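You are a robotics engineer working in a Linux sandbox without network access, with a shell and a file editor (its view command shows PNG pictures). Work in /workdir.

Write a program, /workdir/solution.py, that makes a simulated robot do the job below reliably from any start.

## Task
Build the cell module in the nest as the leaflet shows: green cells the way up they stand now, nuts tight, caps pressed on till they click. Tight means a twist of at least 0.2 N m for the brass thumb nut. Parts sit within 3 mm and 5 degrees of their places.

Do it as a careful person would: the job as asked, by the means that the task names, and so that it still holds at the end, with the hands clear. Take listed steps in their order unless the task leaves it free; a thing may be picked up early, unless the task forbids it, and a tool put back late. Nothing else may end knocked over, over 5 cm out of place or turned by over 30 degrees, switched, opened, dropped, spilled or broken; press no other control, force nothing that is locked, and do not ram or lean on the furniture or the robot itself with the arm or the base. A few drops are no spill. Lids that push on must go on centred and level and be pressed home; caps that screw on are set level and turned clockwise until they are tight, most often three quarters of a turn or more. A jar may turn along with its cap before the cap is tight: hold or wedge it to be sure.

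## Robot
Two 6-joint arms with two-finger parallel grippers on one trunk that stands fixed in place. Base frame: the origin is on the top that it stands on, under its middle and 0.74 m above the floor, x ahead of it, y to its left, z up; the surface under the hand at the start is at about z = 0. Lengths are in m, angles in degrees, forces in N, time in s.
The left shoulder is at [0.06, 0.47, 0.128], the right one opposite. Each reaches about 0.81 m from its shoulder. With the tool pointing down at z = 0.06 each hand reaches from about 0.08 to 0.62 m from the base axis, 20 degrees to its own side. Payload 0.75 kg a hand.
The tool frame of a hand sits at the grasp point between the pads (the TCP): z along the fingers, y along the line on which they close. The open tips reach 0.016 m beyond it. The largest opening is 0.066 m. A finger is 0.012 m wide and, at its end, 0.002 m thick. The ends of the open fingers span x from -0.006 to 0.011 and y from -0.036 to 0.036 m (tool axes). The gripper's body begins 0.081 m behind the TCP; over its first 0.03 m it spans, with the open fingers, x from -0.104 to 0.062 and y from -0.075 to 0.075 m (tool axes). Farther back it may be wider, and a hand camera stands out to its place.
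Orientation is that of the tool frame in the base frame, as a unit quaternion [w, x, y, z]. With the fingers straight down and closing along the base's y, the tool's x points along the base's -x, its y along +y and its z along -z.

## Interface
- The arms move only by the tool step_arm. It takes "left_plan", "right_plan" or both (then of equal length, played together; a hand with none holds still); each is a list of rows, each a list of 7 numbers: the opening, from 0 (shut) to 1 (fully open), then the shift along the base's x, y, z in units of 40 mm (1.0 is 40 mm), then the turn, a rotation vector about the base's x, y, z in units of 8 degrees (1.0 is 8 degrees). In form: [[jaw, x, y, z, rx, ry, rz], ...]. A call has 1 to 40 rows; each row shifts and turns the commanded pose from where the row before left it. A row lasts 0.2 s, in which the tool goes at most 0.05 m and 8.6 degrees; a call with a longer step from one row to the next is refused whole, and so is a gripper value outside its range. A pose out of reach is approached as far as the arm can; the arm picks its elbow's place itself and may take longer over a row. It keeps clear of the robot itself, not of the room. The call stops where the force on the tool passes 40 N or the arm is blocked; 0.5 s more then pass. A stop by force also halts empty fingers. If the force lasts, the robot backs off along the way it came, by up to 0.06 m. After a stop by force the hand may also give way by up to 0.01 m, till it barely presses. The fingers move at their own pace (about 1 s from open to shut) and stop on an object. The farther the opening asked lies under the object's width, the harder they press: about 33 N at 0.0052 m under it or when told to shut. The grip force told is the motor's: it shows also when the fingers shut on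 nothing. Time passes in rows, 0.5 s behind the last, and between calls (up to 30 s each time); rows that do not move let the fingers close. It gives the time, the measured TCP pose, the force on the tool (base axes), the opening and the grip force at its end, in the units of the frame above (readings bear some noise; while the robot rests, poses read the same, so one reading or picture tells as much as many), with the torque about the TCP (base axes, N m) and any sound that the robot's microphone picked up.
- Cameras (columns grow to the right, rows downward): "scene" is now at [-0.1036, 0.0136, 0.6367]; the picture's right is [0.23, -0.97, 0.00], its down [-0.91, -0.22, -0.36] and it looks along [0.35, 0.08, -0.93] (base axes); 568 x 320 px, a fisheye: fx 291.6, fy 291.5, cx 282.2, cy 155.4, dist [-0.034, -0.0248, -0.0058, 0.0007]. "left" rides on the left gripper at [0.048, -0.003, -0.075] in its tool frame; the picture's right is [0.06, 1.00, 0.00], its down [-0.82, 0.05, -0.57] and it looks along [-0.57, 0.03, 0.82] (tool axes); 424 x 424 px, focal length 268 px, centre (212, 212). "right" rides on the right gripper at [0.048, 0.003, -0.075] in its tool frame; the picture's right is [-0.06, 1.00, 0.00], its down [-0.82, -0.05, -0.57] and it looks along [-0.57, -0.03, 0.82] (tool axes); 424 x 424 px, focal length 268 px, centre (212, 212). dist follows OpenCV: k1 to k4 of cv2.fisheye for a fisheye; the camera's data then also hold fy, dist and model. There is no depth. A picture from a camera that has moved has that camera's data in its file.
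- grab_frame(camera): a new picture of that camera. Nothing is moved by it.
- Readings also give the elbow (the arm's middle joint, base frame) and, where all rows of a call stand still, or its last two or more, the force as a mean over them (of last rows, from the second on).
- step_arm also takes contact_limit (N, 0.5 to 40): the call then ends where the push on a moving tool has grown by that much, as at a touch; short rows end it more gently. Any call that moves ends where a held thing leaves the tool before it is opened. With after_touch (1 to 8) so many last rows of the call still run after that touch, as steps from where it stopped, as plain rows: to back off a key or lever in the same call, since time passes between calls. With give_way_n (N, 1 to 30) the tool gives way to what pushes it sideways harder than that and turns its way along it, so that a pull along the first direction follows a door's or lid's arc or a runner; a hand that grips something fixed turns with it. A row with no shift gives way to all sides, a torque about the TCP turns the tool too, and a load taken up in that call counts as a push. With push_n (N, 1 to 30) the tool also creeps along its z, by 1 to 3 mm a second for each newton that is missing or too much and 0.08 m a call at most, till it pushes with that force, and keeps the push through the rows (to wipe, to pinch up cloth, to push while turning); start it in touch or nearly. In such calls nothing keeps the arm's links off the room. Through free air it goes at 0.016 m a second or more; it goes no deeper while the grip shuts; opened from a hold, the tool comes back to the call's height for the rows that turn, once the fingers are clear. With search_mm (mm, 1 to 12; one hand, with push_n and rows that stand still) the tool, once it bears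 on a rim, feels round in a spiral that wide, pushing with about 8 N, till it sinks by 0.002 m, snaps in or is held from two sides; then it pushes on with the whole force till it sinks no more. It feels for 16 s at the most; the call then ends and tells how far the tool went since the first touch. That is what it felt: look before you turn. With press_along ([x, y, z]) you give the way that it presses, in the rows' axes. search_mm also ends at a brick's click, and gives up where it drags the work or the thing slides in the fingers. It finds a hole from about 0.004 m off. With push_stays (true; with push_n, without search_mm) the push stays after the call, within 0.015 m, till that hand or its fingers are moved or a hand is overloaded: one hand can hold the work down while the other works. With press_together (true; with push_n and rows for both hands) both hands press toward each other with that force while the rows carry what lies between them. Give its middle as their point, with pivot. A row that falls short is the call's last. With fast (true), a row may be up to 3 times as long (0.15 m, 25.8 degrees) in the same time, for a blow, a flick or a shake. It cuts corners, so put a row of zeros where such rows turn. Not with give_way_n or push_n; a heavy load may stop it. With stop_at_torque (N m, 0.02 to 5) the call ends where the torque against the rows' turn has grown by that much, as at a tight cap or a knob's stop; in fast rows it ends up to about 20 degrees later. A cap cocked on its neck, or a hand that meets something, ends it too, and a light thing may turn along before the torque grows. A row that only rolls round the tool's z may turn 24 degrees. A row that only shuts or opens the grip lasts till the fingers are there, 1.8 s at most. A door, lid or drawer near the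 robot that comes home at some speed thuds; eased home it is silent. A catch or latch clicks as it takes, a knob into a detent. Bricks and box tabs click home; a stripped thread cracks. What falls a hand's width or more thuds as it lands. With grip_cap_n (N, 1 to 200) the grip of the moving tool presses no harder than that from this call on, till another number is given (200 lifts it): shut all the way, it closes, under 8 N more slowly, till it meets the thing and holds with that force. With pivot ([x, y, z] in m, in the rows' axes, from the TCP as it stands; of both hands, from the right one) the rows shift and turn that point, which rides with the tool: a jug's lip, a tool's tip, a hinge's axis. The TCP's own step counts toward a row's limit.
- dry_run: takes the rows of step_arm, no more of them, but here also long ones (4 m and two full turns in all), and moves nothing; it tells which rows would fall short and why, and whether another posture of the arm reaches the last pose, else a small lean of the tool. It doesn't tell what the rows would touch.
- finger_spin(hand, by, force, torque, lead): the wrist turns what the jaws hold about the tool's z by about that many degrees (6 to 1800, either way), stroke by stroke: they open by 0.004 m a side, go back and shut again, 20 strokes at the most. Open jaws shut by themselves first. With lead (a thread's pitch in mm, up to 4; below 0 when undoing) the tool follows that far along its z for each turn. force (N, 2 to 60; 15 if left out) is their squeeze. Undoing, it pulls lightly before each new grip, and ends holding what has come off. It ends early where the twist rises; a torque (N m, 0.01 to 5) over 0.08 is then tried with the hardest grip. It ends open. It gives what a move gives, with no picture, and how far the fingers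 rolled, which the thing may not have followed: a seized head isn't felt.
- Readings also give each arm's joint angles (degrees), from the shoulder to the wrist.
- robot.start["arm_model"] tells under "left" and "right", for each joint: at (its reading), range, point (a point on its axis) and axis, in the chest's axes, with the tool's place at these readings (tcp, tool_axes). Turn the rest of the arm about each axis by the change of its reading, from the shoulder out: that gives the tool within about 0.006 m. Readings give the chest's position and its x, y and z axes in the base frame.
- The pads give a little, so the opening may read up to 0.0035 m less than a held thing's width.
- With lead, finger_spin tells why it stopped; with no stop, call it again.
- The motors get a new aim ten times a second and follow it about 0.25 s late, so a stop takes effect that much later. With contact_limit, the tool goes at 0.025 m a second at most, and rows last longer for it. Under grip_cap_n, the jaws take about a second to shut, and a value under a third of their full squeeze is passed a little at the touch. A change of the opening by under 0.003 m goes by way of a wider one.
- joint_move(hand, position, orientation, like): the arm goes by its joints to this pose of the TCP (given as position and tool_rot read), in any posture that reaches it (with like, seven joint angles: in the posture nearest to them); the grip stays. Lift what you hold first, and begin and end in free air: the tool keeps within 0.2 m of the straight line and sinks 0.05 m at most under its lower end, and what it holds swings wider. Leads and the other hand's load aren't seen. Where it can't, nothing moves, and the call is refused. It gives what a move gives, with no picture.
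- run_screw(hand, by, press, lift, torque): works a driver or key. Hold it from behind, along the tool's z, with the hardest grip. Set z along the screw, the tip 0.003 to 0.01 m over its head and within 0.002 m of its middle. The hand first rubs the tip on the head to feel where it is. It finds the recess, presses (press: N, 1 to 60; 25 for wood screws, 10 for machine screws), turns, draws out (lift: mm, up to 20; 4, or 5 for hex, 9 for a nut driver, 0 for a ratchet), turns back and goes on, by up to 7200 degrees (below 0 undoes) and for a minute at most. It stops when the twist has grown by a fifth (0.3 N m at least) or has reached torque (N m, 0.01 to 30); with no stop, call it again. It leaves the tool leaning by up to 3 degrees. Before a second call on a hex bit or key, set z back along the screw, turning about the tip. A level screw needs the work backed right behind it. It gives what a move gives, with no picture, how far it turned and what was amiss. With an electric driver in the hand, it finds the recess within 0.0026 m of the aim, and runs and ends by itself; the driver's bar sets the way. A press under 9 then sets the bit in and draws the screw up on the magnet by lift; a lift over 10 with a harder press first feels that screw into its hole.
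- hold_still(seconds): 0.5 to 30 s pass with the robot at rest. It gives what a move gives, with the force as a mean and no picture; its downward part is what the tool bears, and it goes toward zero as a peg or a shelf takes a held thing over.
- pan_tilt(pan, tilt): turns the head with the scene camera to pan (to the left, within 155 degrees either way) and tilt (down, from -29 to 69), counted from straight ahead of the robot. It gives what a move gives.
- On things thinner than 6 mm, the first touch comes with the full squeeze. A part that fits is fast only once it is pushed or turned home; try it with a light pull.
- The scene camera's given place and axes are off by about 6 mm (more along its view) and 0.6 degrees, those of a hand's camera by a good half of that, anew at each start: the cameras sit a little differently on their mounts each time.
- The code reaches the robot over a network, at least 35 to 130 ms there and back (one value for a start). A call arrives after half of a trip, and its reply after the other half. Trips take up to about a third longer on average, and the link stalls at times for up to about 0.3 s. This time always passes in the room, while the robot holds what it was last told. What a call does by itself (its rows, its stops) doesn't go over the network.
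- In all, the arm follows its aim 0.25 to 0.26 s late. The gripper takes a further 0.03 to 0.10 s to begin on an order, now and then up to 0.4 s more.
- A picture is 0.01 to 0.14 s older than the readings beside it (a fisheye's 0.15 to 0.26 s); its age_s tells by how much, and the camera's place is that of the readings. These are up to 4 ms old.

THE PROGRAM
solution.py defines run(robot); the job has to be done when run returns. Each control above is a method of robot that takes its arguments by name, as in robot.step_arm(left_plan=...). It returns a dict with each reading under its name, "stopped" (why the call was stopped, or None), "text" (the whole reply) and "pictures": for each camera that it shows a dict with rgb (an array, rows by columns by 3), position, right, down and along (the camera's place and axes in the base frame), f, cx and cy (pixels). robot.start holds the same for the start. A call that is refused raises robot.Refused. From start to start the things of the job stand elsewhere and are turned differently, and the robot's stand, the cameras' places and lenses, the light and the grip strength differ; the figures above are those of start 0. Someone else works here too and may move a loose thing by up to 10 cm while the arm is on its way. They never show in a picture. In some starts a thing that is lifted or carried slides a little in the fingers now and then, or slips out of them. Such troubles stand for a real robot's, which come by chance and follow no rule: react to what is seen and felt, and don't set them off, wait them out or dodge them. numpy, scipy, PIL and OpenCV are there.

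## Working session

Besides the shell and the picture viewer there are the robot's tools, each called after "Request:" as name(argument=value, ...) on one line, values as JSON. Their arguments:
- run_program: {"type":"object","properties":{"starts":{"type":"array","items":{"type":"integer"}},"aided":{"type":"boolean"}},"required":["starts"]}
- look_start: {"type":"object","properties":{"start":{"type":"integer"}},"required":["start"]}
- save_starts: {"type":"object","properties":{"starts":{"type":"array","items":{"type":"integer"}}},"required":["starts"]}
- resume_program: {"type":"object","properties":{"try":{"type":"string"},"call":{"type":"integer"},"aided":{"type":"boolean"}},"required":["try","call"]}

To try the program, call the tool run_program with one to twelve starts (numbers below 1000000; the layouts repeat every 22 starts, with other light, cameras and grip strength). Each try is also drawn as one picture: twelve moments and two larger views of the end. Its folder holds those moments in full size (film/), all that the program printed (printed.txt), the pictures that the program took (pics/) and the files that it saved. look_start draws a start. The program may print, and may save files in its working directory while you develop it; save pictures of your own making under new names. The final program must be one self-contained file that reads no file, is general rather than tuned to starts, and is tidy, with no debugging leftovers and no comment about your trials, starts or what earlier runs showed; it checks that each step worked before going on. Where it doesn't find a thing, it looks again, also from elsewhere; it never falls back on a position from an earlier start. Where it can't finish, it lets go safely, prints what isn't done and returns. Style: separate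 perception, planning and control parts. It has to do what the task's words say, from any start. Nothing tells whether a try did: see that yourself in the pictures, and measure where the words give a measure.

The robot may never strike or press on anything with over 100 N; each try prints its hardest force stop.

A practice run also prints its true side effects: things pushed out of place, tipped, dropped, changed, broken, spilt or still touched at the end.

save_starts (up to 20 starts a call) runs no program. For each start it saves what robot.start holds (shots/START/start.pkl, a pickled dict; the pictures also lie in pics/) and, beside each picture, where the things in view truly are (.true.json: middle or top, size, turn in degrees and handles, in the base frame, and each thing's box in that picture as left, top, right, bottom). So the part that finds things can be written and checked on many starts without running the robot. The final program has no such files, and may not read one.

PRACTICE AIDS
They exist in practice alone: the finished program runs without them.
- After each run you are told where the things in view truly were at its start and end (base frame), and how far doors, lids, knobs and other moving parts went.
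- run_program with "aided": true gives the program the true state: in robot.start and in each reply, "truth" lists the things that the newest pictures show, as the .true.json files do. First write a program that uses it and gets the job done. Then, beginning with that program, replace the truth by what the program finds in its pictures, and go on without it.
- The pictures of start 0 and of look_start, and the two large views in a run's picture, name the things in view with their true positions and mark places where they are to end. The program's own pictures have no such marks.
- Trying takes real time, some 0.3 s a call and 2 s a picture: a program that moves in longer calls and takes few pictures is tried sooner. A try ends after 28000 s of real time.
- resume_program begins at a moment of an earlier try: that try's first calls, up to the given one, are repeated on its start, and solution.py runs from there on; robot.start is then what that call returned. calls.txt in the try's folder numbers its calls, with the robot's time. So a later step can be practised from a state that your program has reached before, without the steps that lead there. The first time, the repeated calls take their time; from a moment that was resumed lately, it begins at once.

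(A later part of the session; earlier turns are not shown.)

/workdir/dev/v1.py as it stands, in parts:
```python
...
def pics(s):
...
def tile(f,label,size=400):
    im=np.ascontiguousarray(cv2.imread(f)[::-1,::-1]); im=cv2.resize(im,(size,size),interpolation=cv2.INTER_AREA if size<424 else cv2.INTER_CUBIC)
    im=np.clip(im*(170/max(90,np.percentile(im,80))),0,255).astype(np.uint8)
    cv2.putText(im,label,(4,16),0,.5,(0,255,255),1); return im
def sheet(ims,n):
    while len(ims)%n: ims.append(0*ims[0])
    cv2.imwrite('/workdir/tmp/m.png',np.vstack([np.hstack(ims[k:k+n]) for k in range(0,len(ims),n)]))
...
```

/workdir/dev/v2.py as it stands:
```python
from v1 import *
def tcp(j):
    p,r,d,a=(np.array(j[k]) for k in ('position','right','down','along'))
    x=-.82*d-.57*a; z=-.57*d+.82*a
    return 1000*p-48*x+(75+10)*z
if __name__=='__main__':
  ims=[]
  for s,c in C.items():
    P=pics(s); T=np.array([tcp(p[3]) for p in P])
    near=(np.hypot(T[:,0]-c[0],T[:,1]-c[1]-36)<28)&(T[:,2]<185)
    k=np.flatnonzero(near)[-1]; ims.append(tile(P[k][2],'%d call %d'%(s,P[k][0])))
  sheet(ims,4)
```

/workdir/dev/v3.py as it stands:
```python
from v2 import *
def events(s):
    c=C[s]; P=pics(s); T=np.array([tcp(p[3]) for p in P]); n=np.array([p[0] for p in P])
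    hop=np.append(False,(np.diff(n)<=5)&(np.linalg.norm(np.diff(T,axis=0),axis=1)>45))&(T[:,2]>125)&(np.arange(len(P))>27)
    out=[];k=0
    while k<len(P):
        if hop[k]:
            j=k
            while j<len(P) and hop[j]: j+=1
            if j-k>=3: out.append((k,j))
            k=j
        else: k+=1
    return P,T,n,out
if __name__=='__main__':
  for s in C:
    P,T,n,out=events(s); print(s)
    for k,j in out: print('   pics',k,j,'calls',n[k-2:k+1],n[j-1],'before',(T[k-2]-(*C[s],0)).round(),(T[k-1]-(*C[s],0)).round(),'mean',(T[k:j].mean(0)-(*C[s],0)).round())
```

```bash
cd /workdir/dev; python - <<'E'
from v3 import *
for s,a,b in ((111,330,385),(106,270,315)):
    print(s,[p[0] for p in pics(s) if a<=p[0]<=b])
ims=[]
for s,a,b in ((111,338,375),(106,280,310)):
    P=[p for p in pics(s) if a<=p[0]<=b][:12]
    for p in P: ims.append(tile(p[2],'%d call %d'%(s,p[0]),270))
sheet(ims,6)
E
cd /workdir; for d in runs/043_* runs/044_*; do echo "$d: $(tail -n 2 $d/printed.txt | tr '\n' '|' | cut -c1-160)"; done
```

```text
111 [330, 333, 336, 338, 350, 352, 354, 356, 358, 360, 368, 370, 375, 378, 381, 383]
106 [277, 279, 282, 285, 287, 296, 298, 303, 306, 308, 310, 312, 314]
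runs/043_start100: The module is built.|
runs/043_start101: The module is built.|
runs/043_start102: The module is built.|
runs/043_start103: The module is built.|
runs/043_start104: The module is built.|
runs/043_start105: The module is built.|
runs/043_start94: The module is built.|
runs/043_start95: The module is built.|
runs/043_start96: The module is built.|
runs/043_start97: The module is built.|
runs/043_start98: The module is built.|
runs/043_start99: The module is built.|
runs/044_start106: The module is built.|
runs/044_start107: The module is built.|
runs/044_start108: The module is built.|
runs/044_start109: The module is built.|
runs/044_start110: The module is built.|
runs/044_start111: The module is built.|
runs/044_start112: The module is built.|
runs/044_start113: The module is built.|
runs/044_start114: The module is built.|
runs/044_start115: The module is built.|
```

View /workdir/tmp/m.png

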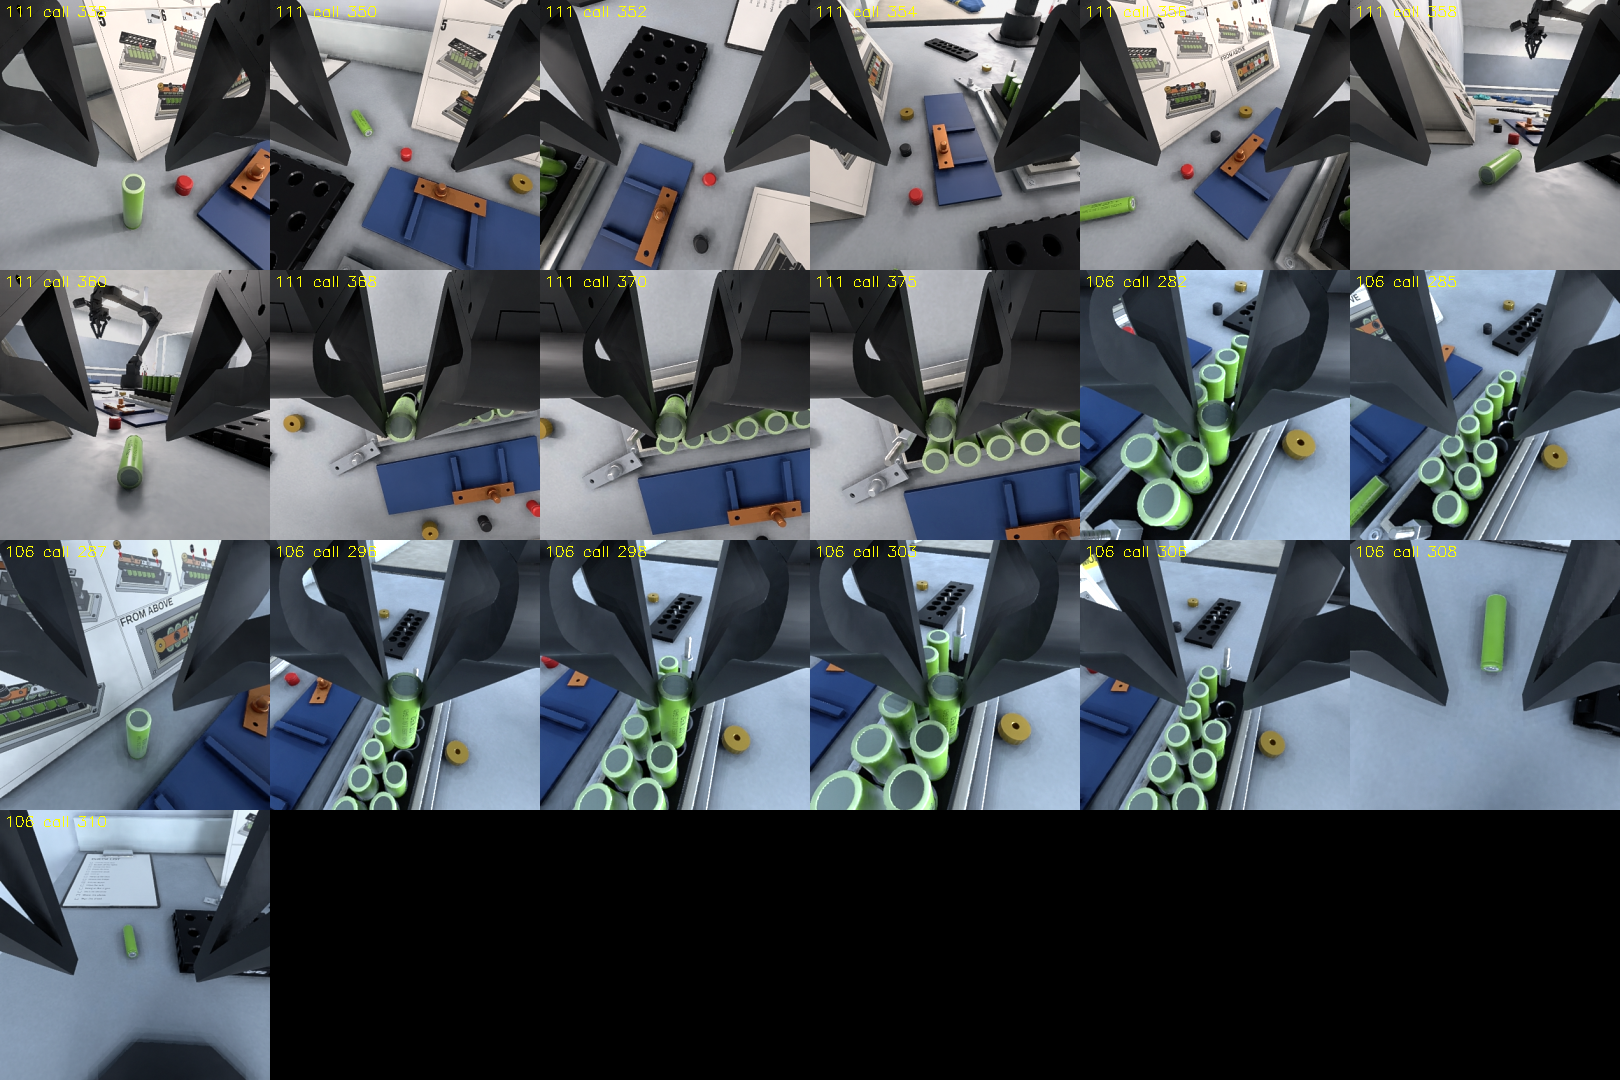

